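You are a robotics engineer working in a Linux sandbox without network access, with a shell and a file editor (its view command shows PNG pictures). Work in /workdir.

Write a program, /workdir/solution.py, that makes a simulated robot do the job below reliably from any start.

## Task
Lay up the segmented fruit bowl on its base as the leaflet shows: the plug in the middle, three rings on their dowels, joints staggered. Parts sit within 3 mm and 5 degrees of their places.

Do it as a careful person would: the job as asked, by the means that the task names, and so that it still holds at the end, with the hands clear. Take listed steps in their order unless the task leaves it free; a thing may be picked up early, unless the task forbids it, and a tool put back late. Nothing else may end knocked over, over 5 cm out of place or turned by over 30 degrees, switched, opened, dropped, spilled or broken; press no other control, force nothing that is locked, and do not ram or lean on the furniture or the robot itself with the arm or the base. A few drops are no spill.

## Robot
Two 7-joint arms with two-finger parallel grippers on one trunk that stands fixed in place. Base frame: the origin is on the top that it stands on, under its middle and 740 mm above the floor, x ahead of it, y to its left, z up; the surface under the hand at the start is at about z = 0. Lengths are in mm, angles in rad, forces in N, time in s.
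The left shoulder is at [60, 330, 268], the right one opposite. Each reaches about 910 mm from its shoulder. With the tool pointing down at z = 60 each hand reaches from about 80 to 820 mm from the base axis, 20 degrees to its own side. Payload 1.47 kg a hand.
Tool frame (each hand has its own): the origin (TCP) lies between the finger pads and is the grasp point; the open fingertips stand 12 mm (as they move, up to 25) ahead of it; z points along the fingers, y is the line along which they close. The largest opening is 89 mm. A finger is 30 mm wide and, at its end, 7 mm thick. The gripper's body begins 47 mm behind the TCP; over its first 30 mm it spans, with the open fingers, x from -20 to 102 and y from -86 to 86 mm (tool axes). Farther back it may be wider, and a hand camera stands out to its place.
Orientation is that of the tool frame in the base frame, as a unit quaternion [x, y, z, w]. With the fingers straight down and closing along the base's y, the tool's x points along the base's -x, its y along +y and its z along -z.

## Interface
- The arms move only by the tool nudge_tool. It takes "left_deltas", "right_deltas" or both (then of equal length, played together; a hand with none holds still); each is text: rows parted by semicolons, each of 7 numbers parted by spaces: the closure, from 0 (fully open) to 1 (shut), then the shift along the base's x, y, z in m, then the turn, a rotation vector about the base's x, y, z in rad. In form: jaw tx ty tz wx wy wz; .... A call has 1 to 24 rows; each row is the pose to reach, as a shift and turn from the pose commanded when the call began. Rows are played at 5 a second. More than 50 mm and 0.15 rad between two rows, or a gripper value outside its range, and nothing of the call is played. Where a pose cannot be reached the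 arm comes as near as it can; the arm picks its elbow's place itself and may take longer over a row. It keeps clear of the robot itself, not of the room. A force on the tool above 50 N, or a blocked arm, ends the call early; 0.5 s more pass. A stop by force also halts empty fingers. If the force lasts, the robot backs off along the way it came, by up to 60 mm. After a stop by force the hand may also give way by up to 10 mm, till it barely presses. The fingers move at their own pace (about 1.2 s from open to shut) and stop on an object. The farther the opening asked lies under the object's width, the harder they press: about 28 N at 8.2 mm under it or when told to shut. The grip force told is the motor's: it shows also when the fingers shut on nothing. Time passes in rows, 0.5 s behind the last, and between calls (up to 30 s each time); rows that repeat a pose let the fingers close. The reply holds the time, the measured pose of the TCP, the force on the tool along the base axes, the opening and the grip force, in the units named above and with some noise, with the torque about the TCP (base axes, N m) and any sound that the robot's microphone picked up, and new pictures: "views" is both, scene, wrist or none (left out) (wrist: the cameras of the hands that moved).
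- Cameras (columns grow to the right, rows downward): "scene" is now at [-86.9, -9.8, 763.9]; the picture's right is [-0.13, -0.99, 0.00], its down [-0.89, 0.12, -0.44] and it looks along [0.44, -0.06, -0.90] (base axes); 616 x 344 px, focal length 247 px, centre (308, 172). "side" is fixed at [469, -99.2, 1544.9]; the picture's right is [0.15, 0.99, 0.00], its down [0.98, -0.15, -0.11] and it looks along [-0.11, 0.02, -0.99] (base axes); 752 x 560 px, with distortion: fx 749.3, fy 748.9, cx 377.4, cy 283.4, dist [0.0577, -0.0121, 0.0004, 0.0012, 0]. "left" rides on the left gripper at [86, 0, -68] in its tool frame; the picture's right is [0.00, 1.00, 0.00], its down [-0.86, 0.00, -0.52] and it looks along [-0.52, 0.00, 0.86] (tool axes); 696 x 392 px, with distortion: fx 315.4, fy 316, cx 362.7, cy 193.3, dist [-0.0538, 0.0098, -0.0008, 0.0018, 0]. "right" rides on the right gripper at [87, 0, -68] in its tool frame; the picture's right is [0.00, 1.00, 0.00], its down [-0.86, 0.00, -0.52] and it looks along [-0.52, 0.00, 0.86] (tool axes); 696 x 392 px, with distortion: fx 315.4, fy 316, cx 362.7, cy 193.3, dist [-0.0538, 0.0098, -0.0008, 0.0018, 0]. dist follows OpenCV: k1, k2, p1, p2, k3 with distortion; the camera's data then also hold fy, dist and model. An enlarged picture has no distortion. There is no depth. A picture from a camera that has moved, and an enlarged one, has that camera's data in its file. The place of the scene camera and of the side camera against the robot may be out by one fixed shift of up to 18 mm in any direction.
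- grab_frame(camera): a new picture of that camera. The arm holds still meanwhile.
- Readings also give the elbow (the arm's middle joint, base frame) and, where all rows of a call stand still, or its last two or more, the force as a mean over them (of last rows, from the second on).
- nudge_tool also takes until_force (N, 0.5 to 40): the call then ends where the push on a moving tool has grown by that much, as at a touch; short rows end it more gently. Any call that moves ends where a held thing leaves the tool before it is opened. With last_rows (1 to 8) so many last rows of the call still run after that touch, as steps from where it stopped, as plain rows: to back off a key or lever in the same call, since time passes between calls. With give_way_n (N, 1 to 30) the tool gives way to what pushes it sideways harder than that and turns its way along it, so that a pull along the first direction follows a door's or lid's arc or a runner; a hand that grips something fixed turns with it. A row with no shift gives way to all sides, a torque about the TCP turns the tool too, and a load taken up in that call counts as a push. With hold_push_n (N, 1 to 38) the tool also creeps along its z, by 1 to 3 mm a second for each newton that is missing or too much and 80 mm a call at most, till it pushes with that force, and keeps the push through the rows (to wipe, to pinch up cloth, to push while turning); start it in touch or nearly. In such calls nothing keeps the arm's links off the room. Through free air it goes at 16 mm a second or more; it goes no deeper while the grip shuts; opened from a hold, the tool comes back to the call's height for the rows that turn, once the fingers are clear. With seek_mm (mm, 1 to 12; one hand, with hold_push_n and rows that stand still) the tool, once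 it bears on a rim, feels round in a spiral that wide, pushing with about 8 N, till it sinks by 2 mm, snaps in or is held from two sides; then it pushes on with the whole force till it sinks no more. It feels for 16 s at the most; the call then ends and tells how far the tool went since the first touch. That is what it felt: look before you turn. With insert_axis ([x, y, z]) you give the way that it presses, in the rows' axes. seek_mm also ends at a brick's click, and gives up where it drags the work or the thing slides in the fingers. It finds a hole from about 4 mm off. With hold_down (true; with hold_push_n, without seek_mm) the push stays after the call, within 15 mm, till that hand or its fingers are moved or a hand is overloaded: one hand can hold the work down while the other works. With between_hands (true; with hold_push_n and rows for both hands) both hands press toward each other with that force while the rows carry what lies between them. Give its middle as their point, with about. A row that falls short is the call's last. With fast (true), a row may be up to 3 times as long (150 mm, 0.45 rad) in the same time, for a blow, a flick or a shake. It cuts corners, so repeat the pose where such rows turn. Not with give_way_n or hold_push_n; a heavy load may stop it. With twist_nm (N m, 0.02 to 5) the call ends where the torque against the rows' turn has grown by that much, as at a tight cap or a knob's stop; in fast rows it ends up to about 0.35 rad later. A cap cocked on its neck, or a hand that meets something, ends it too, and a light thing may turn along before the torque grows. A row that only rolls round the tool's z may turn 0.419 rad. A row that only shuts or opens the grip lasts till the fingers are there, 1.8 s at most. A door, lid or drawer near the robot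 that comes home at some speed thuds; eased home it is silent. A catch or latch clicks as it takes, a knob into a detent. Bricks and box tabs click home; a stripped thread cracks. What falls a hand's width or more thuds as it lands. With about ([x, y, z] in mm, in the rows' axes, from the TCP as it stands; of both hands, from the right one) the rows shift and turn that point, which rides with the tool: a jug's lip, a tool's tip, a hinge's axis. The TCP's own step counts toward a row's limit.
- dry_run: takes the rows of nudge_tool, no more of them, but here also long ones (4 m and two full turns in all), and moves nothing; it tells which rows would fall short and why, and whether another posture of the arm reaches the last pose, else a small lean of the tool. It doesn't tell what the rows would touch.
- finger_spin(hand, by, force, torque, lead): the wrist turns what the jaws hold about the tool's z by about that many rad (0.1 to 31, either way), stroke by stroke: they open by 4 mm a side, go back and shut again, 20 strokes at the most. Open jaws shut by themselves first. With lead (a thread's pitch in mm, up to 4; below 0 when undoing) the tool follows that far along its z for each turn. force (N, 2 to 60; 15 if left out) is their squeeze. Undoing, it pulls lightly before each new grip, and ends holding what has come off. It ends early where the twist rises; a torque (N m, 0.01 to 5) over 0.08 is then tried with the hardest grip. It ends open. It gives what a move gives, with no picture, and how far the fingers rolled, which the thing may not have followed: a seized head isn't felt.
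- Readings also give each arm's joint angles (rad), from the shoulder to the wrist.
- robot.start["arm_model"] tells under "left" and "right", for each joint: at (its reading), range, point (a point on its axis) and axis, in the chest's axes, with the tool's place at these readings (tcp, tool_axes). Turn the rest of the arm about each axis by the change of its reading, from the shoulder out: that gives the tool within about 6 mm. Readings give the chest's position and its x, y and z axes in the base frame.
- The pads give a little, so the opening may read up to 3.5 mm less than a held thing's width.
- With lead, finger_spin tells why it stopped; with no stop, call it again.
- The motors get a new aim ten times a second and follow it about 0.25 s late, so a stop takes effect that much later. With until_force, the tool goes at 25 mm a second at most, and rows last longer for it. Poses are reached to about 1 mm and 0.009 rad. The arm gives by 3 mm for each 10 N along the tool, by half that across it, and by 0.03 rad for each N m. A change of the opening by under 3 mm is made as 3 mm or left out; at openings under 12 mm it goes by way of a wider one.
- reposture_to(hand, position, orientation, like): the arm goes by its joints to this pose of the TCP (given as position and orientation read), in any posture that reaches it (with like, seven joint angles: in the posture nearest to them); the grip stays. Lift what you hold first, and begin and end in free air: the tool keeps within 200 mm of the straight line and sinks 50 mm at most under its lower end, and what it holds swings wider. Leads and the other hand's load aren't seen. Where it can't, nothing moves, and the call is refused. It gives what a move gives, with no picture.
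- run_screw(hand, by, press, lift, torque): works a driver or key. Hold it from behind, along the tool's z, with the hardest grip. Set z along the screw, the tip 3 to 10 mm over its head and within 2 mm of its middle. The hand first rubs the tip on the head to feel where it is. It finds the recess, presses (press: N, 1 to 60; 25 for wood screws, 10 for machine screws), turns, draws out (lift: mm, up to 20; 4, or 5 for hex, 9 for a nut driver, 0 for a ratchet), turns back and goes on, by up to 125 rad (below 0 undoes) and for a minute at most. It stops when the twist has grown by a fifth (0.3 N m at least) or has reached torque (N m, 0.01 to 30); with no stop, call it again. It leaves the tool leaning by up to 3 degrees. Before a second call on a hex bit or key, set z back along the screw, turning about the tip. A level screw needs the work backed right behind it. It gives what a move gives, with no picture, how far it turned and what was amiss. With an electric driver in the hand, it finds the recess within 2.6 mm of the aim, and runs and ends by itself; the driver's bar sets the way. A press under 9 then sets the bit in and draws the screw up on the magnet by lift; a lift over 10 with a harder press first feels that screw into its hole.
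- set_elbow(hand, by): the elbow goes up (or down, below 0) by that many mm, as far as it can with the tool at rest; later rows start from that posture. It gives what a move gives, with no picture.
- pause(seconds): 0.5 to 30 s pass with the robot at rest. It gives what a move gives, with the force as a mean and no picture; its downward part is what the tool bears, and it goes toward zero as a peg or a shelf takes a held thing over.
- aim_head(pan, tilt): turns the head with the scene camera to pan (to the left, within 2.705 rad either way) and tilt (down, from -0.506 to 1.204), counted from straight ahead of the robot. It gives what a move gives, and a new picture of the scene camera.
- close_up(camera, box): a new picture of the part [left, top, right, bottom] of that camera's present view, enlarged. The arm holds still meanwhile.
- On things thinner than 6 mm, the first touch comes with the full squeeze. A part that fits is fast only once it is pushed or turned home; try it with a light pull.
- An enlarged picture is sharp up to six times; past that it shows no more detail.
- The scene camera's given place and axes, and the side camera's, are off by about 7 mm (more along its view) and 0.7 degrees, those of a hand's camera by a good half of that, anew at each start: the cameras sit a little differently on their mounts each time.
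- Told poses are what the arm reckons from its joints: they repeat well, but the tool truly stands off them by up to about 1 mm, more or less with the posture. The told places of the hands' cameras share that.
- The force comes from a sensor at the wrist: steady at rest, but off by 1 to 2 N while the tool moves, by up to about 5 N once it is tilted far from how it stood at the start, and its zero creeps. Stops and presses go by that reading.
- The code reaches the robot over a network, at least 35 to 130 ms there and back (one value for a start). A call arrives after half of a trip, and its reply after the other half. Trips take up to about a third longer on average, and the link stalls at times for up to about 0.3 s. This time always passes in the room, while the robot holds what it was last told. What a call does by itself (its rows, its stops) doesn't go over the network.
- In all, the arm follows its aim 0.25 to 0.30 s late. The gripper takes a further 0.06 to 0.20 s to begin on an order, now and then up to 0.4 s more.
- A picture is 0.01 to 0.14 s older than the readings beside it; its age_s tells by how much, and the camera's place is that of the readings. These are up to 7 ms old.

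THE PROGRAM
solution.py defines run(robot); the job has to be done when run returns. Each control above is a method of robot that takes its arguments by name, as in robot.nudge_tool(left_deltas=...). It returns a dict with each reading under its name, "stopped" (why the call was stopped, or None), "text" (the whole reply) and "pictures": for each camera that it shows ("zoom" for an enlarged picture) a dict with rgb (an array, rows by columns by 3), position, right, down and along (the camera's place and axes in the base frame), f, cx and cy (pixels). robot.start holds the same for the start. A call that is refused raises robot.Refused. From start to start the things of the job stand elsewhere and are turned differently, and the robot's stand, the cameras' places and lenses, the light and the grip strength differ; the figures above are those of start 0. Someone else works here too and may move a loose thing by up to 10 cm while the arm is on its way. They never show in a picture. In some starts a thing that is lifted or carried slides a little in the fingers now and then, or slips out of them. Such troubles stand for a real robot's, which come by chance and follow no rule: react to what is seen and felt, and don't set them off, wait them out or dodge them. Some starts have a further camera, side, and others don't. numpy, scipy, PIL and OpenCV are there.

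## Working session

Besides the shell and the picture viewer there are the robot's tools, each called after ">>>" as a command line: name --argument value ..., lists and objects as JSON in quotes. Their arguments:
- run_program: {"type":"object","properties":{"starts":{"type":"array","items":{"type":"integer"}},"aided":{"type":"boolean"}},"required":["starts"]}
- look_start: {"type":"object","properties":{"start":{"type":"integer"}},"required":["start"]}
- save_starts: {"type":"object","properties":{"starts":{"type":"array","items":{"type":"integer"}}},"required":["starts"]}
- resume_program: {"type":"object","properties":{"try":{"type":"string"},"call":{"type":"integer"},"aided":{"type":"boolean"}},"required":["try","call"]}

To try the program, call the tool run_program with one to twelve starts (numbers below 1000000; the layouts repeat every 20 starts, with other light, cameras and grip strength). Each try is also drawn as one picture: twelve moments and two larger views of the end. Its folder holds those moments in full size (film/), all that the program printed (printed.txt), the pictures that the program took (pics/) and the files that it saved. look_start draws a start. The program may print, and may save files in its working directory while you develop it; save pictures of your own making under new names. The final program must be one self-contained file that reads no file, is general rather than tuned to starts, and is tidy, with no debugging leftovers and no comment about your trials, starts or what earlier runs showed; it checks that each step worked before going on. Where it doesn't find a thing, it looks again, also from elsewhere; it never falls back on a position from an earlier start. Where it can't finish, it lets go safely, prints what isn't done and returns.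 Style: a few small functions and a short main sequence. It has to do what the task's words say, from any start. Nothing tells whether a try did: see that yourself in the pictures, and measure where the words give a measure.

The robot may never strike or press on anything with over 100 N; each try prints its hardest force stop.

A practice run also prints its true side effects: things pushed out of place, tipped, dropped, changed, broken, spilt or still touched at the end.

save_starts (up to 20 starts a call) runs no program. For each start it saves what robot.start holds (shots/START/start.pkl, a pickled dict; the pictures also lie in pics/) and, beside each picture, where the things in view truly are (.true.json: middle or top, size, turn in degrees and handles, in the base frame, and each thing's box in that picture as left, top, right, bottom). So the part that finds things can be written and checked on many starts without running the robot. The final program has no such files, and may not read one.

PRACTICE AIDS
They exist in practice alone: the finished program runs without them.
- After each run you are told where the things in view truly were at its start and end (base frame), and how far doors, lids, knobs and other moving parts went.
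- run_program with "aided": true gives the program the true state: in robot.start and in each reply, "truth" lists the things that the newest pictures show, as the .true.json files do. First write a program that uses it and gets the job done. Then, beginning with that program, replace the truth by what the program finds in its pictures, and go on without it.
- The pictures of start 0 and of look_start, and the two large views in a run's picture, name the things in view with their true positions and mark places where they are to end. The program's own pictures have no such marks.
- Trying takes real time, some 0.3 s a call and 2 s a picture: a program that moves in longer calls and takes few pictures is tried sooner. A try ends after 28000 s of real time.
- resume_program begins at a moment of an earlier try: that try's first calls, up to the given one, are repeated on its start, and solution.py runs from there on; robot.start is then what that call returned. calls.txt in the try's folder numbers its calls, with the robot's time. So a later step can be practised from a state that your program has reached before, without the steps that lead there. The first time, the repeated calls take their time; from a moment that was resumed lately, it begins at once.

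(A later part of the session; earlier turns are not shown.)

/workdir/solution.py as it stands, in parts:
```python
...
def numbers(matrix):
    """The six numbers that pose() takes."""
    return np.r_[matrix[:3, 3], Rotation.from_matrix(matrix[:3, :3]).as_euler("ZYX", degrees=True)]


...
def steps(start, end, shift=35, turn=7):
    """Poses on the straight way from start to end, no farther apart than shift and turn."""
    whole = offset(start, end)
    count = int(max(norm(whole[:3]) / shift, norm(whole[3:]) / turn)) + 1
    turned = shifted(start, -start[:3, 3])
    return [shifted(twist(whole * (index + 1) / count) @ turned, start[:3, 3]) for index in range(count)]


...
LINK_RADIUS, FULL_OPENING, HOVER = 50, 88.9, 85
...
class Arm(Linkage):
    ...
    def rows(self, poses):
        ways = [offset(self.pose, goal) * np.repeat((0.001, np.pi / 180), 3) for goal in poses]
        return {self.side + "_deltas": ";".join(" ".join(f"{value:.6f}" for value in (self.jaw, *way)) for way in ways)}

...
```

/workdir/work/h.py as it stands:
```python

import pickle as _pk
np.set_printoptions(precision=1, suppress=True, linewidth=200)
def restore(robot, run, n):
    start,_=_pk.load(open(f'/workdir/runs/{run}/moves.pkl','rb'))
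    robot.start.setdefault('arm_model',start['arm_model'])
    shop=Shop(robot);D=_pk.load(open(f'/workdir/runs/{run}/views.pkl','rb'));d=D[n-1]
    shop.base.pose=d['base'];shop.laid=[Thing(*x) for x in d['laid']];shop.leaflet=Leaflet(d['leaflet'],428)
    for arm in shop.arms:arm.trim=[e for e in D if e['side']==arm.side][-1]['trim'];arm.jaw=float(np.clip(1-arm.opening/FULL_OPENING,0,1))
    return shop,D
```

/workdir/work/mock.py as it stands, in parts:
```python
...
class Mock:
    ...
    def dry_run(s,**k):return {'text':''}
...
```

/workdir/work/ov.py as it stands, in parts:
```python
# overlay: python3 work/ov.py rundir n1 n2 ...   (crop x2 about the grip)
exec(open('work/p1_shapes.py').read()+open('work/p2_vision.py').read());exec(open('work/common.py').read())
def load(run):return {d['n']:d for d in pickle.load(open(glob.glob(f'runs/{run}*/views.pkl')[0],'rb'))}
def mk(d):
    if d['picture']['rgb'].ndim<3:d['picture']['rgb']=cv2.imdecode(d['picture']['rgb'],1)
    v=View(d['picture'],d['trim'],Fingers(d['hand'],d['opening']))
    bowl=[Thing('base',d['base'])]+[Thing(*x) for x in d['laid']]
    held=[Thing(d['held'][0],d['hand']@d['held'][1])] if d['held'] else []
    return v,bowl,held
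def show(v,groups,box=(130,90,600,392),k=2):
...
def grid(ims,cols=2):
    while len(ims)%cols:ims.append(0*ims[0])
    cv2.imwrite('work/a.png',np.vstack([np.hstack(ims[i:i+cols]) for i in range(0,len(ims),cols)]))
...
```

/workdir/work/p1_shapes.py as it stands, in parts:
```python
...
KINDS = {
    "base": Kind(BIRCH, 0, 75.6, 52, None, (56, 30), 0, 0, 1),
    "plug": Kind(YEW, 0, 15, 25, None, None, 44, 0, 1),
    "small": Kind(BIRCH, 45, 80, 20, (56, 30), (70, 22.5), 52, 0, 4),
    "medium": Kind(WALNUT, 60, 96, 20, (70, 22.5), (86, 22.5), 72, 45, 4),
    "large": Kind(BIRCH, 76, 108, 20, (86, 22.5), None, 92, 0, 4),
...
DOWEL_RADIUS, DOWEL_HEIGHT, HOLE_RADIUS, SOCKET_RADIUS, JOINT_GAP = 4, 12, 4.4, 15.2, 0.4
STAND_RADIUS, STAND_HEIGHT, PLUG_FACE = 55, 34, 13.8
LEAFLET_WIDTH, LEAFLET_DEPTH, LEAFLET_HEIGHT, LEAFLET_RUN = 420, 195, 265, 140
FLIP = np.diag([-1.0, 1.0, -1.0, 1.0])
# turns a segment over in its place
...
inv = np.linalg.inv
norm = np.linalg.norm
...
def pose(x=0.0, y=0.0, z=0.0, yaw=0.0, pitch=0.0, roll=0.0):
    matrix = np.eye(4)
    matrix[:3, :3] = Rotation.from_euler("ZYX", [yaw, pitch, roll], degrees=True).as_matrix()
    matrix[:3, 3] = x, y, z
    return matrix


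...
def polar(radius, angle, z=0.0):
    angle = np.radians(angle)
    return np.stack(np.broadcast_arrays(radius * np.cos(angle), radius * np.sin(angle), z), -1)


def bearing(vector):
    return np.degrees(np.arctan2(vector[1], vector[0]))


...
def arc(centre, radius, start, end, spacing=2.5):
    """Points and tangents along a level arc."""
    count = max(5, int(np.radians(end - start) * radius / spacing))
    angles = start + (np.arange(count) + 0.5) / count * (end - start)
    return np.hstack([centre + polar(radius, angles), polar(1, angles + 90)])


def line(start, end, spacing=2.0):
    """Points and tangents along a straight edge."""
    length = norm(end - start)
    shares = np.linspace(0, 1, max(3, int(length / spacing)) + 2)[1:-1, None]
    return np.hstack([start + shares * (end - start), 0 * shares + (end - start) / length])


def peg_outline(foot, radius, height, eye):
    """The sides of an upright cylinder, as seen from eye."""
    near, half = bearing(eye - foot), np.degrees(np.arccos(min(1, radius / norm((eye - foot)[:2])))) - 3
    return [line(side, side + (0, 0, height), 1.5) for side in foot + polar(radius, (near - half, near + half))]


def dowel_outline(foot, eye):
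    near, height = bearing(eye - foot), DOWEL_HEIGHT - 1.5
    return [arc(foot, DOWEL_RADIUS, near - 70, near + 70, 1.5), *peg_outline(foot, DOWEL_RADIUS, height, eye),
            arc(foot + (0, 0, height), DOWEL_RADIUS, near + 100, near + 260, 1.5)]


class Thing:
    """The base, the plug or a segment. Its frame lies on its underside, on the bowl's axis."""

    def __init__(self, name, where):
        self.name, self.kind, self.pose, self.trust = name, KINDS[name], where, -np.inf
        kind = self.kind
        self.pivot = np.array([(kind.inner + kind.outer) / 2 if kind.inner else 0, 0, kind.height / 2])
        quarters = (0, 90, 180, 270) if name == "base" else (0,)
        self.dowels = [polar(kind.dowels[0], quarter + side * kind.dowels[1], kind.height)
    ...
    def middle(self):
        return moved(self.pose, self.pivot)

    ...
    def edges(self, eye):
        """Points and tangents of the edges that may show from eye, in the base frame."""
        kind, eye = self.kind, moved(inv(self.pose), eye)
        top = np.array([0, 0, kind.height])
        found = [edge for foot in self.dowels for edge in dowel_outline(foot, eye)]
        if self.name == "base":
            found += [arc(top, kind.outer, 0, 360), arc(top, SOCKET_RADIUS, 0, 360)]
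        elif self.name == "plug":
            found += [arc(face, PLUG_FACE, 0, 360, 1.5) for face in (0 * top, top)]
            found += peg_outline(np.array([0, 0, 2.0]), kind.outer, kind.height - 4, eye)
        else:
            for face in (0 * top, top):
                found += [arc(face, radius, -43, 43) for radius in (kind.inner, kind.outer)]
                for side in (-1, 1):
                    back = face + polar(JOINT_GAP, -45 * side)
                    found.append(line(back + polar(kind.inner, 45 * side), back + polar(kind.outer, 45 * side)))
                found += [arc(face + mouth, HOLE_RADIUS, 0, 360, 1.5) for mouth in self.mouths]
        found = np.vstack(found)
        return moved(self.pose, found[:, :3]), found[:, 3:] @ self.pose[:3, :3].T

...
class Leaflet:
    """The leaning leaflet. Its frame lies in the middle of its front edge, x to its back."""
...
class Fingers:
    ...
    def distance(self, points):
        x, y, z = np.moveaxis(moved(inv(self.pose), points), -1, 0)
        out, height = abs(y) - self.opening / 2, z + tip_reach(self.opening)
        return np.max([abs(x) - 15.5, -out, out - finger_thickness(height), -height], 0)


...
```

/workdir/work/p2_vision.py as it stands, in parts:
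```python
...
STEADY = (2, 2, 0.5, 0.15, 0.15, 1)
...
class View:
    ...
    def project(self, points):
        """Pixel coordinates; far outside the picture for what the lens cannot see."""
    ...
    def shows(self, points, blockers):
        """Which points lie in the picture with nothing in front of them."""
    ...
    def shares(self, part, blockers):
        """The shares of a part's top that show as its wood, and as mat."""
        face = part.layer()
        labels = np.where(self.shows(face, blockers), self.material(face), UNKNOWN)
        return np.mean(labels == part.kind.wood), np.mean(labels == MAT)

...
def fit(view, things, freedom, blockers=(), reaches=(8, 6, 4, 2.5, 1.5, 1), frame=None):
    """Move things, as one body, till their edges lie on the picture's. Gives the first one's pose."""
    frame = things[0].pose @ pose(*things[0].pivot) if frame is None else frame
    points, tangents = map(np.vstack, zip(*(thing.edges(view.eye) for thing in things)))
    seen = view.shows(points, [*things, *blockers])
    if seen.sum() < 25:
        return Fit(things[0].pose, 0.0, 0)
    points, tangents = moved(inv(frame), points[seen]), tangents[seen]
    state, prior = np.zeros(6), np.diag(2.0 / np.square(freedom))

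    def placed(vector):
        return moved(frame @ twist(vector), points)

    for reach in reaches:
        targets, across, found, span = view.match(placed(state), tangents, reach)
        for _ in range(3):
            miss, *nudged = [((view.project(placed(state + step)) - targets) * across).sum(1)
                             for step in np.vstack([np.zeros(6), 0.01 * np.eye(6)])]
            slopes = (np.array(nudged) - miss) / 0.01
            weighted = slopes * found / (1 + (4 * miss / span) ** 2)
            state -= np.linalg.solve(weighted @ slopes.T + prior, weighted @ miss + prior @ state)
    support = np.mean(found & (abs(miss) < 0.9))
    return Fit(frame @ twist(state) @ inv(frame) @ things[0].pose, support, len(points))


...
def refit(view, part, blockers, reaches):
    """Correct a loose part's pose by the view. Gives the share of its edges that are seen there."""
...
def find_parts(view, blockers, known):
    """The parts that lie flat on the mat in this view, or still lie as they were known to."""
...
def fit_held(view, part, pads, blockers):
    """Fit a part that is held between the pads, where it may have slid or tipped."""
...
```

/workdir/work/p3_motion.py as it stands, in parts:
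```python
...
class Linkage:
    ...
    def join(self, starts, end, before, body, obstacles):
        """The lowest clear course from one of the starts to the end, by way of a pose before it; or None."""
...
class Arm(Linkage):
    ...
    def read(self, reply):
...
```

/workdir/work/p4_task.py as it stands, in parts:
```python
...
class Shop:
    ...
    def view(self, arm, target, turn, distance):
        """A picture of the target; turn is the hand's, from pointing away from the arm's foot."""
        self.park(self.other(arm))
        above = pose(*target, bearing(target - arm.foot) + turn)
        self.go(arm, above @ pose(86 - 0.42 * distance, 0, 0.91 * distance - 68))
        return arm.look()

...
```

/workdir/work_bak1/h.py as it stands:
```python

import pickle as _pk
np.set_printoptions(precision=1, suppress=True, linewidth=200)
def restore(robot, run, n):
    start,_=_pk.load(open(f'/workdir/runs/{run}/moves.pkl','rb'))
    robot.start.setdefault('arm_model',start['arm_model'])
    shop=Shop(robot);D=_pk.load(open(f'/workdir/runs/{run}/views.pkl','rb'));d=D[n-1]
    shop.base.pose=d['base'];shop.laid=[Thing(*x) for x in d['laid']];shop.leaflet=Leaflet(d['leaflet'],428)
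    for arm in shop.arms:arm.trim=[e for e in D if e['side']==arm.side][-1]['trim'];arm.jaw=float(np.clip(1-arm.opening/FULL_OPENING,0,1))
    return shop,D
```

```bash
cd /workdir && python3 - <<'E'
exec(open('work/ov.py').read().split("if __name__")[0])
D=load('022_start34');D2=load('022_start32')
ims=[mk(D[n])[0].picture['rgb'][...,::-1].copy() for n in (18,20)]+[mk(D2[n])[0].picture['rgb'][...,::-1].copy() for n in (15,18)]
grid(ims,2)
E
```

```text
(no output)
```

View /workdir/work/a.png

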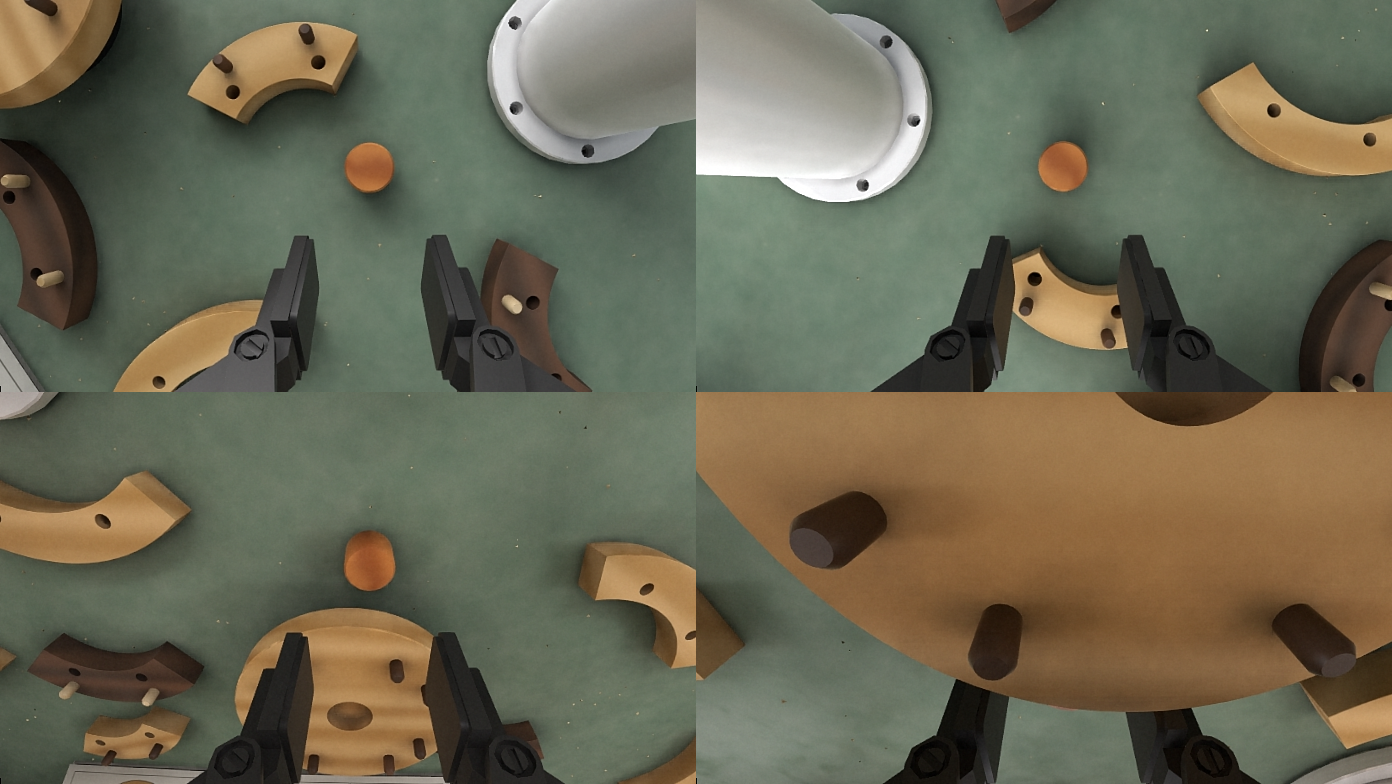

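```bash
cd /workdir && cat > work/t_plug.py <<'E'
exec(open('work/ov.py').read().split("if __name__")[0])
np.set_printoptions(precision=2,suppress=True)
for run,ns,xy in (('022_start34',(18,20,22),(216,314)),('022_start32',(15,23),(202,-131)),('022_start35',(13,14,15),(264,370))):
    D=load(run)
    for n in ns:
        v,bowl,_=mk(D[n]);bl=bowl+[Leaflet(D[n]['leaflet'],428)]
        p=Thing('plug',pose(*xy))
        print(run,n,'shares0',v.shares(p,bl),end=' ')
        refit(v,p,bl,(8,6,4));s=refit(v,p,bl,(3,2,1.5,1));print('sup %.2f'%s,v.shares(p,bl),p.middle,[ (q.name,q.middle.round(),round(q.trust,2)) for q in find_parts(v,bl,[p]) if norm(q.middle-p.middle)<40])
E
python3 work/t_plug.py
```

```text
022_start34 18 shares0 (np.float64(1.0), np.float64(0.0)) sup 0.51 (np.float64(1.0), np.float64(0.0)) [216.83 314.98  12.5 ] []
022_start34 20 shares0 (np.float64(1.0), np.float64(0.0)) sup 0.39 (np.float64(1.0), np.float64(0.0)) [216.15 313.77  12.5 ] []
022_start34 22 shares0 (np.float64(1.0), np.float64(0.0)) sup 0.57 (np.float64(1.0), np.float64(0.0)) [216.22 313.81  12.5 ] []
022_start32 15 shares0 (np.float64(1.0), np.float64(0.0)) sup 0.59 (np.float64(1.0), np.float64(0.0)) [ 202.81 -128.66   12.5 ] []
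022_start32 23 shares0 (np.float64(1.0), np.float64(0.0)) sup 0.56 (np.float64(1.0), np.float64(0.0)) [ 203.72 -129.76   12.5 ] []
022_start35 13 shares0 (np.float64(0.875), np.float64(0.0)) sup 1.00 (np.float64(0.9166666666666666), np.float64(0.0)) [264.17 369.54  12.5 ] [('plug', array([264., 370.,  12.]), np.float64(0.86))]
022_start35 14 shares0 (np.float64(1.0), np.float64(0.0)) sup 0.57 (np.float64(1.0), np.float64(0.0)) [263.41 370.89  12.5 ] []
022_start35 15 shares0 (np.float64(1.0), np.float64(0.0)) sup 0.99 (np.float64(1.0), np.float64(0.0)) [263.04 370.05  12.5 ] [('plug', array([263., 370.,  13.]), np.float64(1.15))]
```

```bash
cd /workdir && cat > work/t_plug2.py <<'E'
exec(open('work/ov.py').read().split("if __name__")[0])
ims=[]
for run,ns,xy in (('022_start34',(18,20,22),(216,314)),('022_start32',(15,23),(202,-131)),('022_start35',(14,),(264,370))):
    D=load(run)
    for n in ns:
        v,bowl,_=mk(D[n]);bl=bowl+[Leaflet(D[n]['leaflet'],428)]
        p=Thing('plug',pose(*xy))
        refit(v,p,bl,(8,6,4));s=refit(v,p,bl,(3,2,1.5,1))
        c=v.project(p.middle).astype(int);ims.append(show(v,[([p],(255,255,255))],(c[0]-45,c[1]-45,c[0]+45,c[1]+45),5))
grid(ims,3)
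E
python3 work/t_plug2.py
```

```text
(no output)
```

View /workdir/work/a.png

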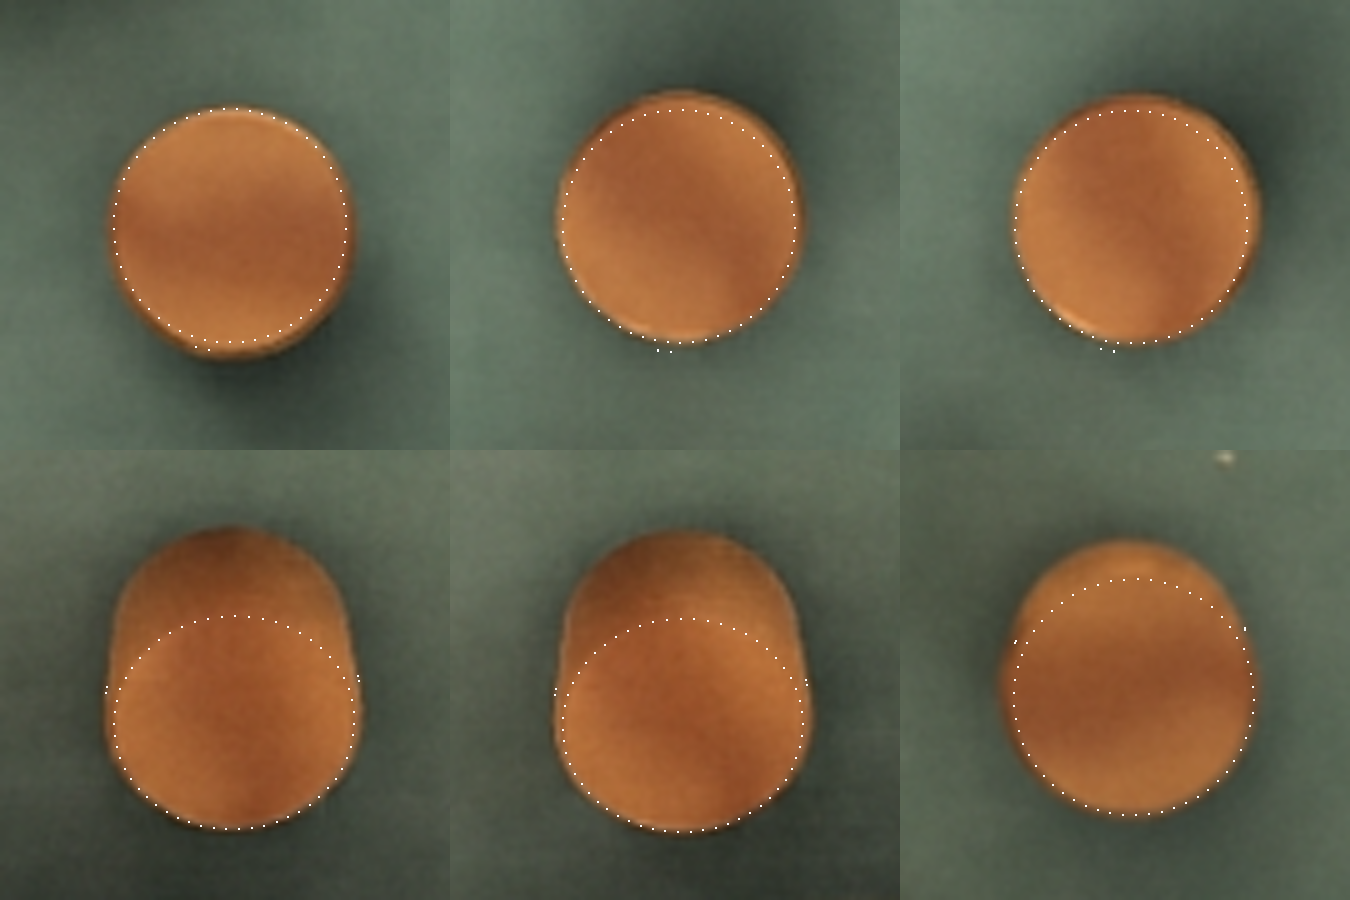

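```bash
cd /workdir && rm -rf work_bak2 && cp -r work work_bak2 && python3 - <<'E'
import re
p='work/p1_shapes.py';s=open(p).read()
s=s.replace('''def peg_outline(foot, radius, height, eye):
    """The sides of an upright cylinder, as seen from eye."""
    near, half = bearing(eye - foot), np.degrees(np.arccos(min(1, radius / norm((eye - foot)[:2])))) - 3
    return [line(side, side + (0, 0, height), 1.5) for side in foot + polar(radius, (near - half, near + half))]


def dowel_outline(foot, eye):
    near, height = bearing(eye - foot), DOWEL_HEIGHT - 1.5
    return [arc(foot, DOWEL_RADIUS, near - 70, near + 70, 1.5), *peg_outline(foot, DOWEL_RADIUS, height, eye),
            arc(foot + (0, 0, height), DOWEL_RADIUS, near + 100, near + 260, 1.5)]
''','''def dowel_outline(foot, eye):
    near, top = bearing(eye - foot), np.array([0, 0, DOWEL_HEIGHT - 1.5])
    half = np.degrees(np.arccos(min(1, DOWEL_RADIUS / norm((eye - foot)[:2])))) - 3
    return [*(line(side, side + top, 1.5) for side in foot + polar(DOWEL_RADIUS, (near - half, near + half))),
            arc(foot, DOWEL_RADIUS, near - 70, near + 70, 1.5),
            arc(foot + top, DOWEL_RADIUS, near + 100, near + 260, 1.5)]


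def plug_outline(eye):
    points = np.vstack([polar(radius, np.arange(0, 360, 15), z) for radius, z in PLUG_PROFILE])
    rays = (points - eye) @ np.linalg.svd([points.mean(0) - eye])[2].T
    corners = points[cv2.convexHull(np.float32(1000 * rays[:, 1:] / rays[:, :1]), returnPoints=False)[:, 0]]
    return [line(start, end) for start, end in zip(corners, np.roll(corners, 1, 0))]
''')
s=s.replace('''            found += [arc(face, PLUG_FACE, 0, 360, 1.5) for face in (0 * top, top)]
            found += peg_outline(np.array([0, 0, 2.0]), kind.outer, kind.height - 4, eye)
''','''            found += plug_outline(eye)
''')
s=s.replace('''STAND_RADIUS, STAND_HEIGHT, PLUG_FACE = 55, 34, 13.8
''','''STAND_RADIUS, STAND_HEIGHT, PLUG_FACE = 55, 34, 13.8
PLUG_PROFILE = ((PLUG_FACE, 0), (15.05, 2.4), (15.05, 22.6), (PLUG_FACE, 25))
''')
open(p,'w').write(s)
p='work/p2_vision.py';s=open(p).read()
s=s.replace('''    points, tangents = map(np.vstack, zip(*(thing.edges(view.eye) for thing in things)))
    seen = view.shows(points, [*things, *blockers])
''','''    points, tangents = map(np.vstack, zip(*(thing.edges(view.eye) for thing in things)))
    seen = view.shows(points, [*(thing for thing in things if thing.name != "plug"), *blockers])
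''')
open(p,'w').write(s)
E
python3 work/t_plug.py; python3 work/t_plug2.py
cat > work/t_plug3.py <<'E'
import sys
W=sys.argv[1]
exec(open('work/ov.py').read().split("if __name__")[0].replace("work/p1","%s/p1"%W).replace("work/p2","%s/p2"%W))
np.set_printoptions(precision=1,suppress=True,linewidth=200)
for run in sorted(glob.glob('runs/022*'))[int(sys.argv[2]):int(sys.argv[3])]:
    D=load(run[5:]);out=[]
    for n,d in D.items():
        if d['held'] and d['held'][0]=='plug':
            v,bowl,held=mk(d);pads=d['hand']@pose(z=-16)
            r=fit_held(v,held[0],pads,bowl[-3:]);b=fit(v,bowl[:1],STEADY,[Thing('plug',r.pose)],(3,2,1.5,1,1))
            e=inv(b.pose)@r.pose
            out.append('%s s%.2f'%(e[:3,3]-(0,0,44),r.support))
    print(run[-2:],' | '.join(out[-3:]))
E
python3 work/t_plug3.py work_bak2 0 12; echo; python3 work/t_plug3.py work 0 12
```

```text
022_start34 18 shares0 (np.float64(1.0), np.float64(0.0)) sup 0.79 (np.float64(1.0), np.float64(0.0)) [216.84 315.62  12.5 ] [('plug', array([217., 316.,  12.]), np.float64(1.41))]
022_start34 20 shares0 (np.float64(1.0), np.float64(0.0)) sup 0.75 (np.float64(1.0), np.float64(0.0)) [216.26 314.9   12.5 ] [('plug', array([216., 315.,  12.]), np.float64(1.35))]
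022_start34 22 shares0 (np.float64(1.0), np.float64(0.0)) sup 0.82 (np.float64(1.0), np.float64(0.0)) [216.36 315.01  12.5 ] [('plug', array([216., 315.,  12.]), np.float64(1.42))]
022_start32 15 shares0 (np.float64(1.0), np.float64(0.0)) sup 1.00 (np.float64(1.0), np.float64(0.0)) [ 202.76 -128.64   12.5 ] [('plug', array([ 203., -129.,   13.]), np.float64(1.62))]
022_start32 23 shares0 (np.float64(1.0), np.float64(0.0)) sup 1.00 (np.float64(1.0), np.float64(0.0)) [ 203.67 -129.56   12.5 ] [('plug', array([ 204., -130.,   13.]), np.float64(1.61))]
022_start35 13 shares0 (np.float64(0.875), np.float64(0.0)) sup 1.00 (np.float64(0.9166666666666666), np.float64(0.0)) [263.9  369.34  12.5 ] [('plug', array([264., 369.,  12.]), np.float64(0.86))]
022_start35 14 shares0 (np.float64(1.0), np.float64(0.0)) sup 0.95 (np.float64(1.0), np.float64(0.0)) [263.21 370.23  12.5 ] [('plug', array([263., 370.,  12.]), np.float64(1.56))]
022_start35 15 shares0 (np.float64(1.0), np.float64(0.0)) sup 0.98 (np.float64(1.0), np.float64(0.0)) [262.74 369.89  12.5 ] [('plug', array([263., 370.,  13.]), np.float64(1.13))]
20 [ 1.  -0.3 50.2] s0.91 | [-0.   0.1 14.4] s0.90 | [ 0.3 -0.4  2.9] s0.95
21 [-0.4 -0.6 51.1] s0.94 | [ 0.5  0.5 13.6] s0.92 | [ 0.2 -0.3  4.5] s0.96
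25 [-0.7 -0.9 49.9] s0.83 | [ 0.8  0.2 14.8] s0.76 | [-0.1  0.4  6.7] s0.75
26 [ 0.8  0.3 49.9] s0.92 | [-0.5 -0.4 14. ] s0.86 | [0.5 0.5 3.2] s0.91
32 [-1.4  0.2 49.9] s0.93 | [-0.2 -0.  14.4] s0.89 | [ 0.3 -0.2  4.7] s0.96
33 [-0.2  0.1 50.1] s0.97 | [ 0.1 -0.1 14.5] s0.88 | [ 0.4 -0.1  4.9] s0.93
34 [-1.5  0.2 50. ] s0.98 | [-0.4  0.4 14.3] s0.93 | [ 0.2 -0.2  1.9] s0.96
35 [-1.6  0.4 50.7] s0.76 | [ 0.5 -0.3 13.8] s0.77 | [-0.5  0.   4.5] s0.90
36 [ 0.1  0.4 50.7] s0.74 | [-1.1  0.3 13.6] s0.89 | [0.5 0.  5.2] s0.93
37 [-0.7  0.9 50.4] s0.86 | [-0.4  0.  14.3] s0.82 | [-0.1  0.6  5.8] s0.97
38 [-0.2 -0.6 36.2] s0.95 | [ 0.1 -0.5 14.2] s0.91 | [ 0.4 -0.1  6.2] s0.92
39 [ 0.3 -0.9 50.1] s0.79 | [-0.  -0.7 14.4] s0.97 | [1.  0.1 5.1] s0.93

20 [ 1.1 -0.3 50.2] s0.79 | [ 0.2 -0.  14.5] s0.81 | [ 0.2 -0.3  2.9] s0.91
21 [-0.6 -0.6 51.2] s0.85 | [ 0.2  0.5 13.7] s0.85 | [ 0.3 -0.2  4.5] s0.88
25 [-0.6 -1.  49.9] s0.89 | [ 1.1 -0.1 15. ] s0.79 | [ 1.2 -0.5  7.8] s0.77
26 [ 0.9  0.3 50. ] s0.85 | [-0.3 -0.3 14.1] s0.77 | [0.4 0.5 3.1] s0.78
32 [-1.9 -0.2 50.3] s0.91 | [-0.5 -0.1 14.5] s0.79 | [ 0.4 -0.1  4.7] s0.83
33 [-0.4 -0.1 50.3] s0.94 | [-0.2 -0.2 14.6] s0.89 | [0.5 0.  4.9] s0.88
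34 [-1.8 -0.1 50.4] s0.95 | [-1.1 -0.6 15.2] s0.84 | [ 0.3 -0.2  1.9] s0.89
35 [-1.7  0.3 50.8] s0.78 | [-0.6 -0.8 14.5] s0.89 | [-0.3  0.2  4.5] s0.74
36 [ 0.2  0.3 50.7] s0.88 | [-0.9  0.1 13.7] s0.89 | [-0.2  0.5  4.5] s0.93
37 [-0.6  0.8 50.5] s0.88 | [-0.4 -0.2 14.5] s0.76 | [ 0.3 -0.2  6. ] s0.82
38 [-0.3 -0.7 36.3] s0.90 | [-0.1 -0.7 14.3] s0.85 | [0.5 0.1 6.2] s0.77
39 [ 0.3 -0.9 50.1] s0.86 | [ 0.2 -0.6 14.5] s0.84 | [0.9 0.2 5.1] s0.73
```

View /workdir/work/a.png

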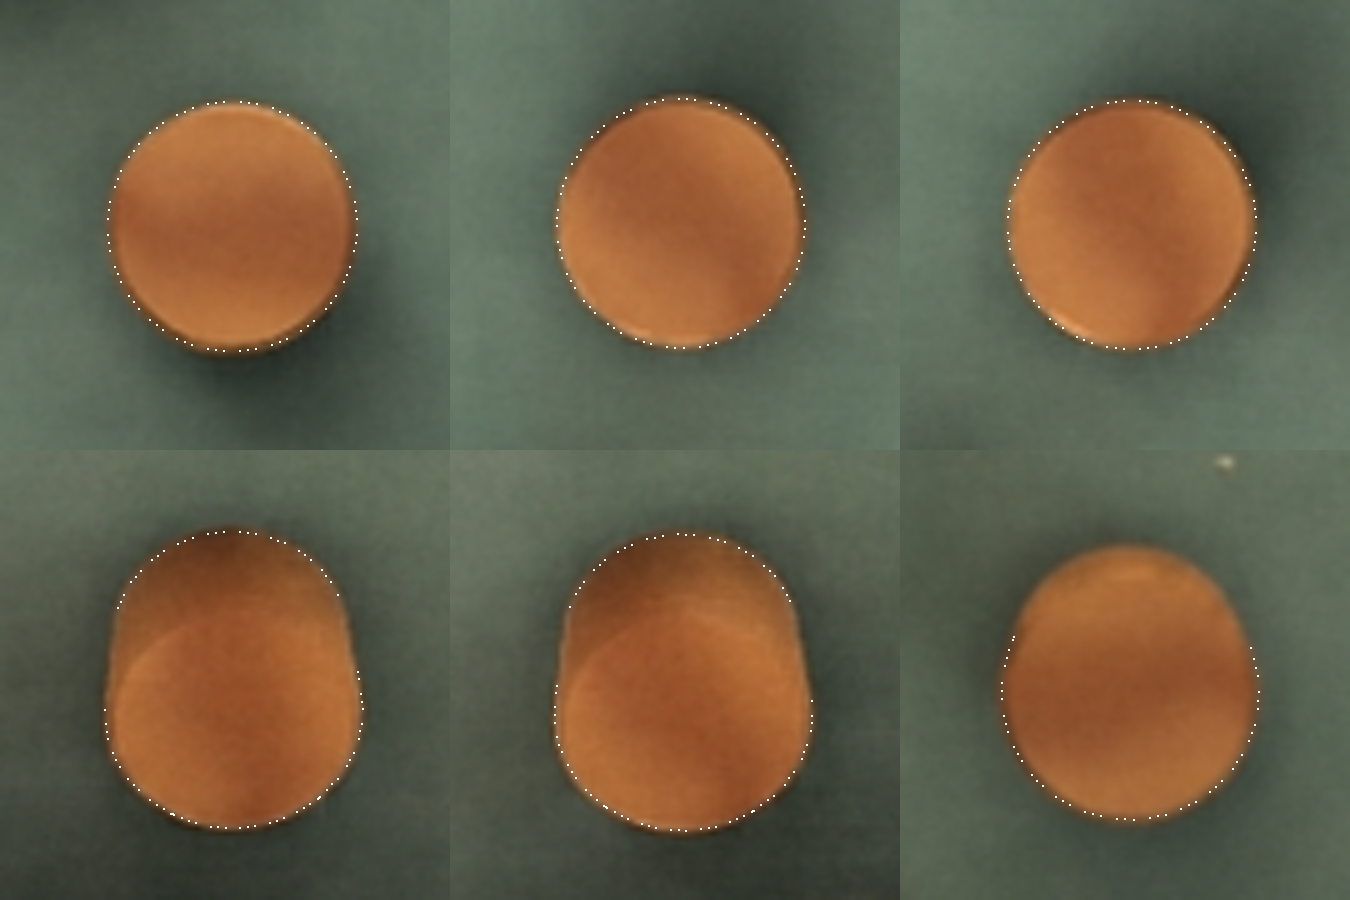

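```bash
cd /workdir && python3 - <<'E'
p='work/p1_shapes.py';s=open(p).read()
s=s.replace('''def plug_outline(eye):
    points''','''def plug_outline(eye):
    """The plug's silhouette and, unless it is seen end on, the near rim of its top."""
    points''')
s=s.replace('''    return [line(start, end) for start, end in zip(corners, np.roll(corners, 1, 0))]
''','''    rim = arc((0, 0, KINDS["plug"].height), PLUG_FACE, bearing(eye) - 70, bearing(eye) + 70, 1.2)
    return [*map(line, corners, np.roll(corners, 1, 0))] + [rim] * int(norm(eye[:2]) > 0.7 * abs(eye[2]))
''')
open(p,'w').write(s)
E
python3 work/t_plug3.py work 0 12
cat > work/t_plug4.py <<'E'
exec(open('work/ov.py').read().split("if __name__")[0])
ims=[]
for run,k in (('022_start25',-1),('022_start25',-2),('022_start34',-2),('022_start39',-1)):
    D=load(run);d=[d for d in D.values() if d['held'] and d['held'][0]=='plug'][k]
    v,bowl,held=mk(d);pads=d['hand']@pose(z=-16)
    r=fit_held(v,held[0],pads,bowl[-3:]);p=Thing('plug',r.pose)
    c=v.project(p.middle).astype(int);box=(c[0]-90,c[1]-80,c[0]+90,c[1]+80);k=4
    im=cv2.resize(v.picture['rgb'][box[1]:box[3],box[0]:box[2],::-1],None,fx=k,fy=k,interpolation=cv2.INTER_CUBIC)
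    q,_=p.edges(v.eye);q=q[v.shows(q,bowl)]
    for u in ((v.project(q)-box[:2]+0.5)*k-0.5).round().astype(int): im[u[1]:u[1]+2,u[0]:u[0]+2]=(0,255,0)
    ims.append(im)
grid(ims,2)
E
python3 work/t_plug4.py
```

```text
20 [ 1.  -0.3 50.2] s0.88 | [ 0.1 -0.  14.5] s0.86 | [ 0.3 -0.3  2.9] s0.89
21 [-0.5 -0.6 51.2] s0.91 | [ 0.3  0.5 13.8] s0.86 | [ 0.2 -0.3  4.5] s0.92
25 [-0.6 -0.9 49.9] s0.86 | [ 0.9  0.1 14.9] s0.72 | [ 1.3 -0.4  7.7] s0.79
26 [ 0.9  0.3 50. ] s0.88 | [-0.4 -0.3 14.1] s0.82 | [0.4 0.5 3.2] s0.83
32 [-1.8 -0.2 50.3] s0.92 | [-0.4 -0.1 14.5] s0.82 | [ 0.3 -0.2  4.7] s0.85
33 [-0.3 -0.  50.3] s0.92 | [-0.  -0.1 14.6] s0.80 | [0.5 0.  4.9] s0.91
34 [-1.5 -0.4 50.7] s0.72 | [-0.5  0.4 14.4] s0.79 | [ 0.2 -0.3  2. ] s0.91
35 [-1.6  0.4 50.8] s0.83 | [ 0.4 -0.4 13.9] s0.73 | [-0.5  0.   4.5] s0.78
36 [ 0.1  0.3 50.7] s0.91 | [-0.9  0.2 13.7] s0.87 | [0.5 0.  5.3] s0.79
37 [-0.6  0.8 50.5] s0.89 | [-0.3 -0.2 14.4] s0.82 | [-0.   0.4  6.1] s0.86
38 [-0.3 -0.7 36.3] s0.89 | [-0.1 -0.6 14.3] s0.84 | [ 0.2 -0.2  6.2] s0.74
39 [ 0.2 -1.  50.1] s0.86 | [ 0.1 -0.7 14.5] s0.88 | [0.9 0.2 5.1] s0.82
```

View /workdir/work/a.png

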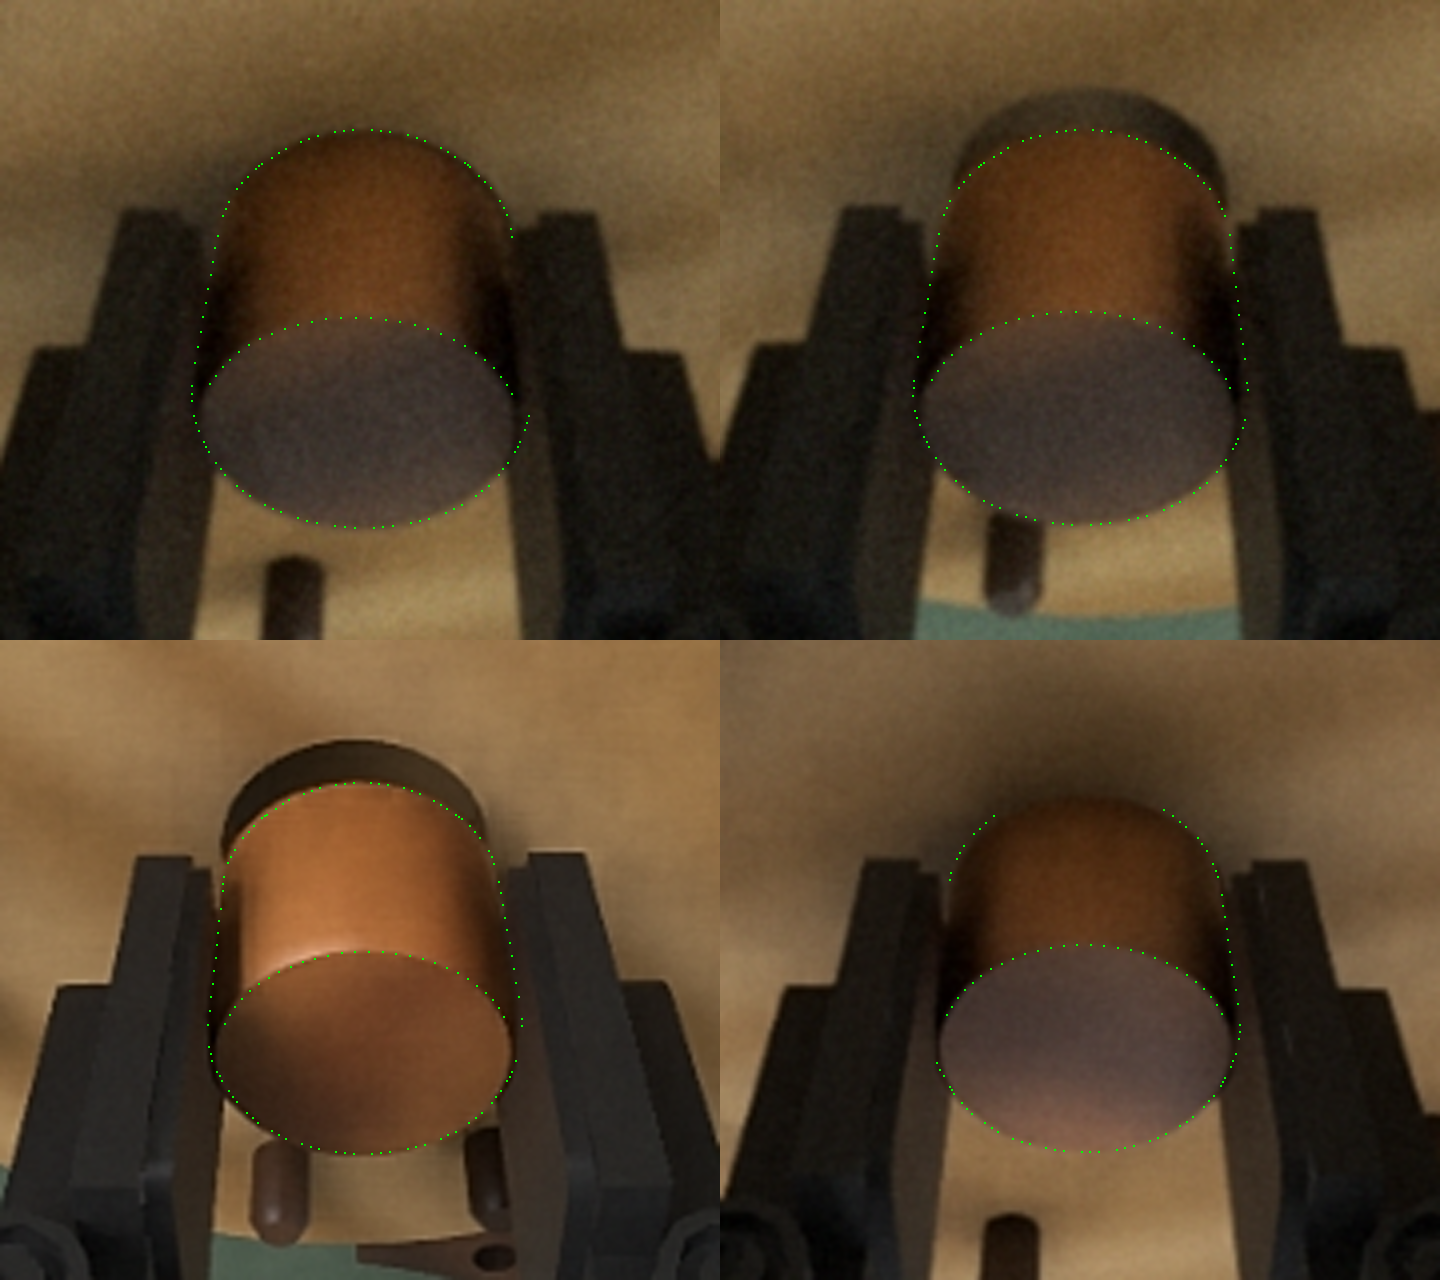

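```bash
cd /workdir && sed -i 's/return np.max(\[abs(x) - 15.5, -out, out/return np.max([abs(x) - 15.5, -out - 1, out/' work/p1_shapes.py && python3 work/t_plug3.py work 0 12; cat work/t_odd.py | head -30
```

```text
20 [ 1.1 -0.3 50.2] s0.90 | [ 0.1 -0.1 14.6] s0.93 | [ 0.3 -0.4  3. ] s0.97
21 [-0.5 -0.7 51.3] s0.97 | [ 0.3  0.4 13.8] s0.95 | [ 0.2 -0.3  4.6] s0.91
25 [-0.6 -0.9 49.9] s0.92 | [ 1.   0.1 14.9] s0.85 | [0.  0.3 6.8] s0.74
26 [ 1.   0.3 50.1] s0.98 | [-0.3 -0.3 14.2] s0.94 | [0.5 0.5 3.3] s0.97
32 [-2.1 -0.5 50.7] s0.97 | [-0.4 -0.2 14.6] s0.94 | [ 0.3 -0.3  4.8] s0.90
33 [-0.3 -0.1 50.3] s0.95 | [-0.  -0.2 14.7] s0.81 | [0.4 0.  4.9] s0.97
34 [-1.9 -0.2 50.6] s0.97 | [-0.5  0.5 14.3] s0.73 | [ 0.2 -0.3  2. ] s0.93
35 [-1.7  0.3 50.8] s0.96 | [ 0.3 -0.4 13.9] s0.83 | [-0.5  0.   4.6] s0.87
36 [ 0.1  0.3 50.7] s0.96 | [-0.9  0.2 13.8] s0.91 | [0.5 0.  5.3] s0.90
37 [-0.6  0.7 50.5] s0.98 | [-0.2 -0.2 14.5] s0.91 | [0.2 0.1 6.3] s0.94
38 [-0.3 -0.7 36.4] s0.94 | [-0.1 -0.7 14.4] s0.90 | [ 0.2 -0.2  6.3] s0.74
39 [ 0.3 -1.  50.1] s0.90 | [ 0.2 -0.8 14.6] s0.88 | [0.9 0.1 5.1] s0.88
exec(open('work/ov.py').read().split("if __name__")[0])
np.set_printoptions(precision=0,suppress=True,linewidth=200)
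D=load(sys.argv[1]);known=[]
for n in range(int(sys.argv[2]),int(sys.argv[3])):
    if D[n]['held']:continue
    v,bowl,_=mk(D[n]);B=bowl+[Leaflet(D[n]['leaflet'],428)];t=time.time()
    parts=find_parts(v,B,[]);t1=time.time()
    odd=distinct([p for name in sys.argv[4:] for p in find_tumbled(v,name,B+parts)])
    def seen(x):
        return v.shows(np.array([x+(0,0,28)],float),B)[0]
    vis=''.join(c for c,x in (('U',np.array([448,-104,0])),('S',np.array([141,-221,0]))) if seen(x))
    print(n,len(parts),vis,'%.1f %.1f'%(t1-t,time.time()-t1),' | '.join('%s %s up%s x%s t%.2f'%(p.name[0],p.middle,np.degrees(np.arccos(p.pose[2,2])).round(),np.degrees(np.arcsin(p.pose[2,0])).round(),p.trust) for p in odd))
```

```bash
cd /workdir && grep -n 'dry_run' runs/022_start32/calls.txt | head -2; sed -n 38,50p runs/022_start32/calls.txt; for d in runs/*_start12; do echo $d; grep -n 'large \[ *18' $d/printed.txt | cut -c1-160 | head -3; done; cat work/x3.py; cat work/t_why.py
```

```text
42:42 87.5 s dry_run
61:61 123.2 s dry_run
38 84.8 s reposture_to
39 85.8 s nudge_tool
40 86.8 s nudge_tool
41 86.8 s grab_frame
42 87.5 s dry_run
43 88.5 s nudge_tool
44 89.7 s nudge_tool
45 93.2 s reposture_to
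46 97.0 s nudge_tool
47 99.9 s reposture_to
48 100.7 s nudge_tool
49 100.8 s grab_frame
50 102.8 s nudge_tool
runs/017_start12
4:[  74| 129] FETCH large [ 185. -317.] right phi 13 lean 45 w 33 open 47 pull 0 cost 7.5 4.1s
10:[ 136| 182] FETCH large [ 186. -316.] right phi 13 lean 45 w 33 open 47 pull 0 cost 7.0 3.7s
13:[ 151| 193] FETCH large [ 185. -316.] right phi 13 lean 45 w 33 open 47 pull 0 cost 7.4 1.1s
def run(robot):
    shop,D=restore(robot,'017_start5',79)
    for d in D[58:]:
        pic=dict(d['picture']);pic['rgb']=cv2.imdecode(pic['rgb'],1)
        if d['n'] in (59,62,63,64,66,73):shop.note(View(pic,d['trim'],Fingers(d['hand'],d['opening'])),True)
    print(len(shop.loose),shop.missing())
    try: lay_all(shop,'small')
    except Stuck as e:print(e)
    withdraw(shop)
exec(open('/workdir/work/mock.py').read().split("if __name__=='__main__'")[0])
import collections,signal,traceback
WHY=collections.Counter()
_kc=keeps_clear
def keeps_clear(points,obstacles,margin,strict=False):
    if _kc(points,obstacles,margin,strict):return True
    o=next(o for o in obstacles if not _kc(points,[o],margin,strict))
    WHY[f"m{margin} {getattr(o,'name',getattr(o,'side',type(o).__name__))}"]+=1;return False
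_po=Linkage.postures
def postures(self,goal,obstacles):
    r=_po(self,goal,obstacles)
    if not r or self.elbow_room(r[0],obstacles)<0:WHY[self.side[0]+(' links' if r else ' reach')]+=1
    return r
Linkage.postures=postures
_choose=choose
def choose(shop,parts,places,square):
    WHY.clear();t=time.time();r=_choose(shop,parts,places,square)
    if not r or time.time()-t>3:print('  ',bool(r),'%.0fs'%(time.time()-t),square,[(p.name,p.middle[:2]) for p in parts],len(places),dict(WHY.most_common(6)),flush=True)
    return r
_go=Shop.go
def go(self,arm,goal):
    WHY.clear()
    try:_go(self,arm,goal)
    except Setback: print('  go',arm.side,numbers(goal),dict(WHY.most_common(4)));raise
Shop.go=go
_carry=carry
def carry(shop,arm,places):
    WHY.clear();r=_carry(shop,arm,places)
    if r is None:print('  carry',len(places),dict(WHY.most_common(4)))
    return r
def bye(*a):print('timeout',dict(WHY.most_common(6)),LOG);sys.exit()
signal.signal(signal.SIGALRM,bye)
for s in map(int,sys.argv[1:]):
    signal.alarm(100)
    LOG=[];t0=time.time();PARTS,LEAF=truth(s);LEAF.width+=8;BASE=BASES[s]
    r=Mock(pickle.load(open(f'/workdir/shots/{s}/start.pkl','rb')));run(r)
    print(s,'cpu %.0f robot %.0f dev %.0f sink %.0f'%(time.time()-t0,r.t,r.dev,r.sink),'; '.join(l for l in LOG if l[0]!='c' and l[0]!='l')[:400],flush=True)
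```

```bash
cd /workdir && sed -n 1,24p runs/017_start12/printed.txt | cut -c1-220; cat > work/x4.py <<'E'
def run(robot):
    shop,D=restore(robot,'022_start32',14)
    arm=shop.arms[1]
    print('joints',arm.joints.round(2).tolist(),numbers(arm.pose))
    goal=arm.pose@pose(z=-HOVER)
    print(robot.dry_run(**arm.rows(steps(arm.pose,goal)))['text'][:500])
    for by in (60,60,-180,-60):
        r=robot.set_elbow(hand='right',by=by);arm.read(r)
        print(by,arm.joints.round(2).tolist(),r['right_elbow'],robot.dry_run(**arm.rows(steps(arm.pose,goal)))['text'][:260])
E
cat work/p[1-4]*.py work/h.py work/x4.py > solution.py
```

```text
[  15|  12] calib 4 [0.68, 2.17, -0.41, 0.31, -0.34, -0.0] [ 299.2 -143.2   -0.1] err 0.25
[  31|  26] calib 4 [2.66, -0.82, 0.08, -0.38, 0.12, 0.06] [ 300.  -143.6    0.1] err 0.25
[  70| 123] bearings: views 13 leaflet [ 465.  -248.6   -1.5] missing [] l[229, 80] m[476, -597] p[203, -132] m[311, -335] l[185, -317] s[395, -352] s[27, -147] s[175, -489] l[308, -509] m[398, -28] l[466, 222] s[285, 23
[  74| 129] FETCH large [ 185. -317.] right phi 13 lean 45 w 33 open 47 pull 0 cost 7.5 4.1s
a large part is not where it was
[  90| 140] LAY plug [ 203. -132.] left phi 0 lean 0 w 30 open 44 pull 0 cost 1.3 1.5s
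[ 102| 151]    between 16 True 0.63 [ 0.5  0.1 -0. ]
[ 118| 165]   insert 4.6 [ 300. -144.   56.] [1.8 1.  4.6 0.2 0.4 0.1] [ 0.6  1.1 -3. ] w 29.5
[ 133| 175]   pressed -1.6
[ 136| 182] FETCH large [ 186. -316.] right phi 13 lean 45 w 33 open 47 pull 0 cost 7.0 3.7s
[ 144| 188]    dry run refuses right [ 184.9 -295.1   31.5  -69.9   45.    -0. ]
the robot is in its own way
[ 151| 193] FETCH large [ 185. -316.] right phi 13 lean 45 w 33 open 47 pull 0 cost 7.4 1.1s
[ 160| 200]    dry run refuses right [ 185.  -295.    31.5  -70.    45.    -0. ]
the robot is in its own way
[ 167| 205] FETCH large [ 185. -316.] right phi 13 lean 45 w 33 open 47 pull 0 cost 7.4 1.6s
[ 175| 211]    dry run refuses right [ 185.3 -295.1   31.5  -69.9   45.    -0. ]
the robot is in its own way
[ 182| 216] FETCH large [ 185. -316.] right phi 13 lean 45 w 33 open 47 pull 0 cost 7.2 1.0s
[ 190| 222]    dry run refuses right [ 184.9 -294.9   31.5  -69.9   45.    -0. ]
the robot is in its own way
[ 197| 227] FETCH large [ 185. -316.] right phi 13 lean 45 w 33 open 47 pull 0 cost 7.4 1.1s
[ 205| 234]    dry run refuses right [ 184.8 -295.    31.5  -69.9   45.    -0. ]
the robot is in its own way
```

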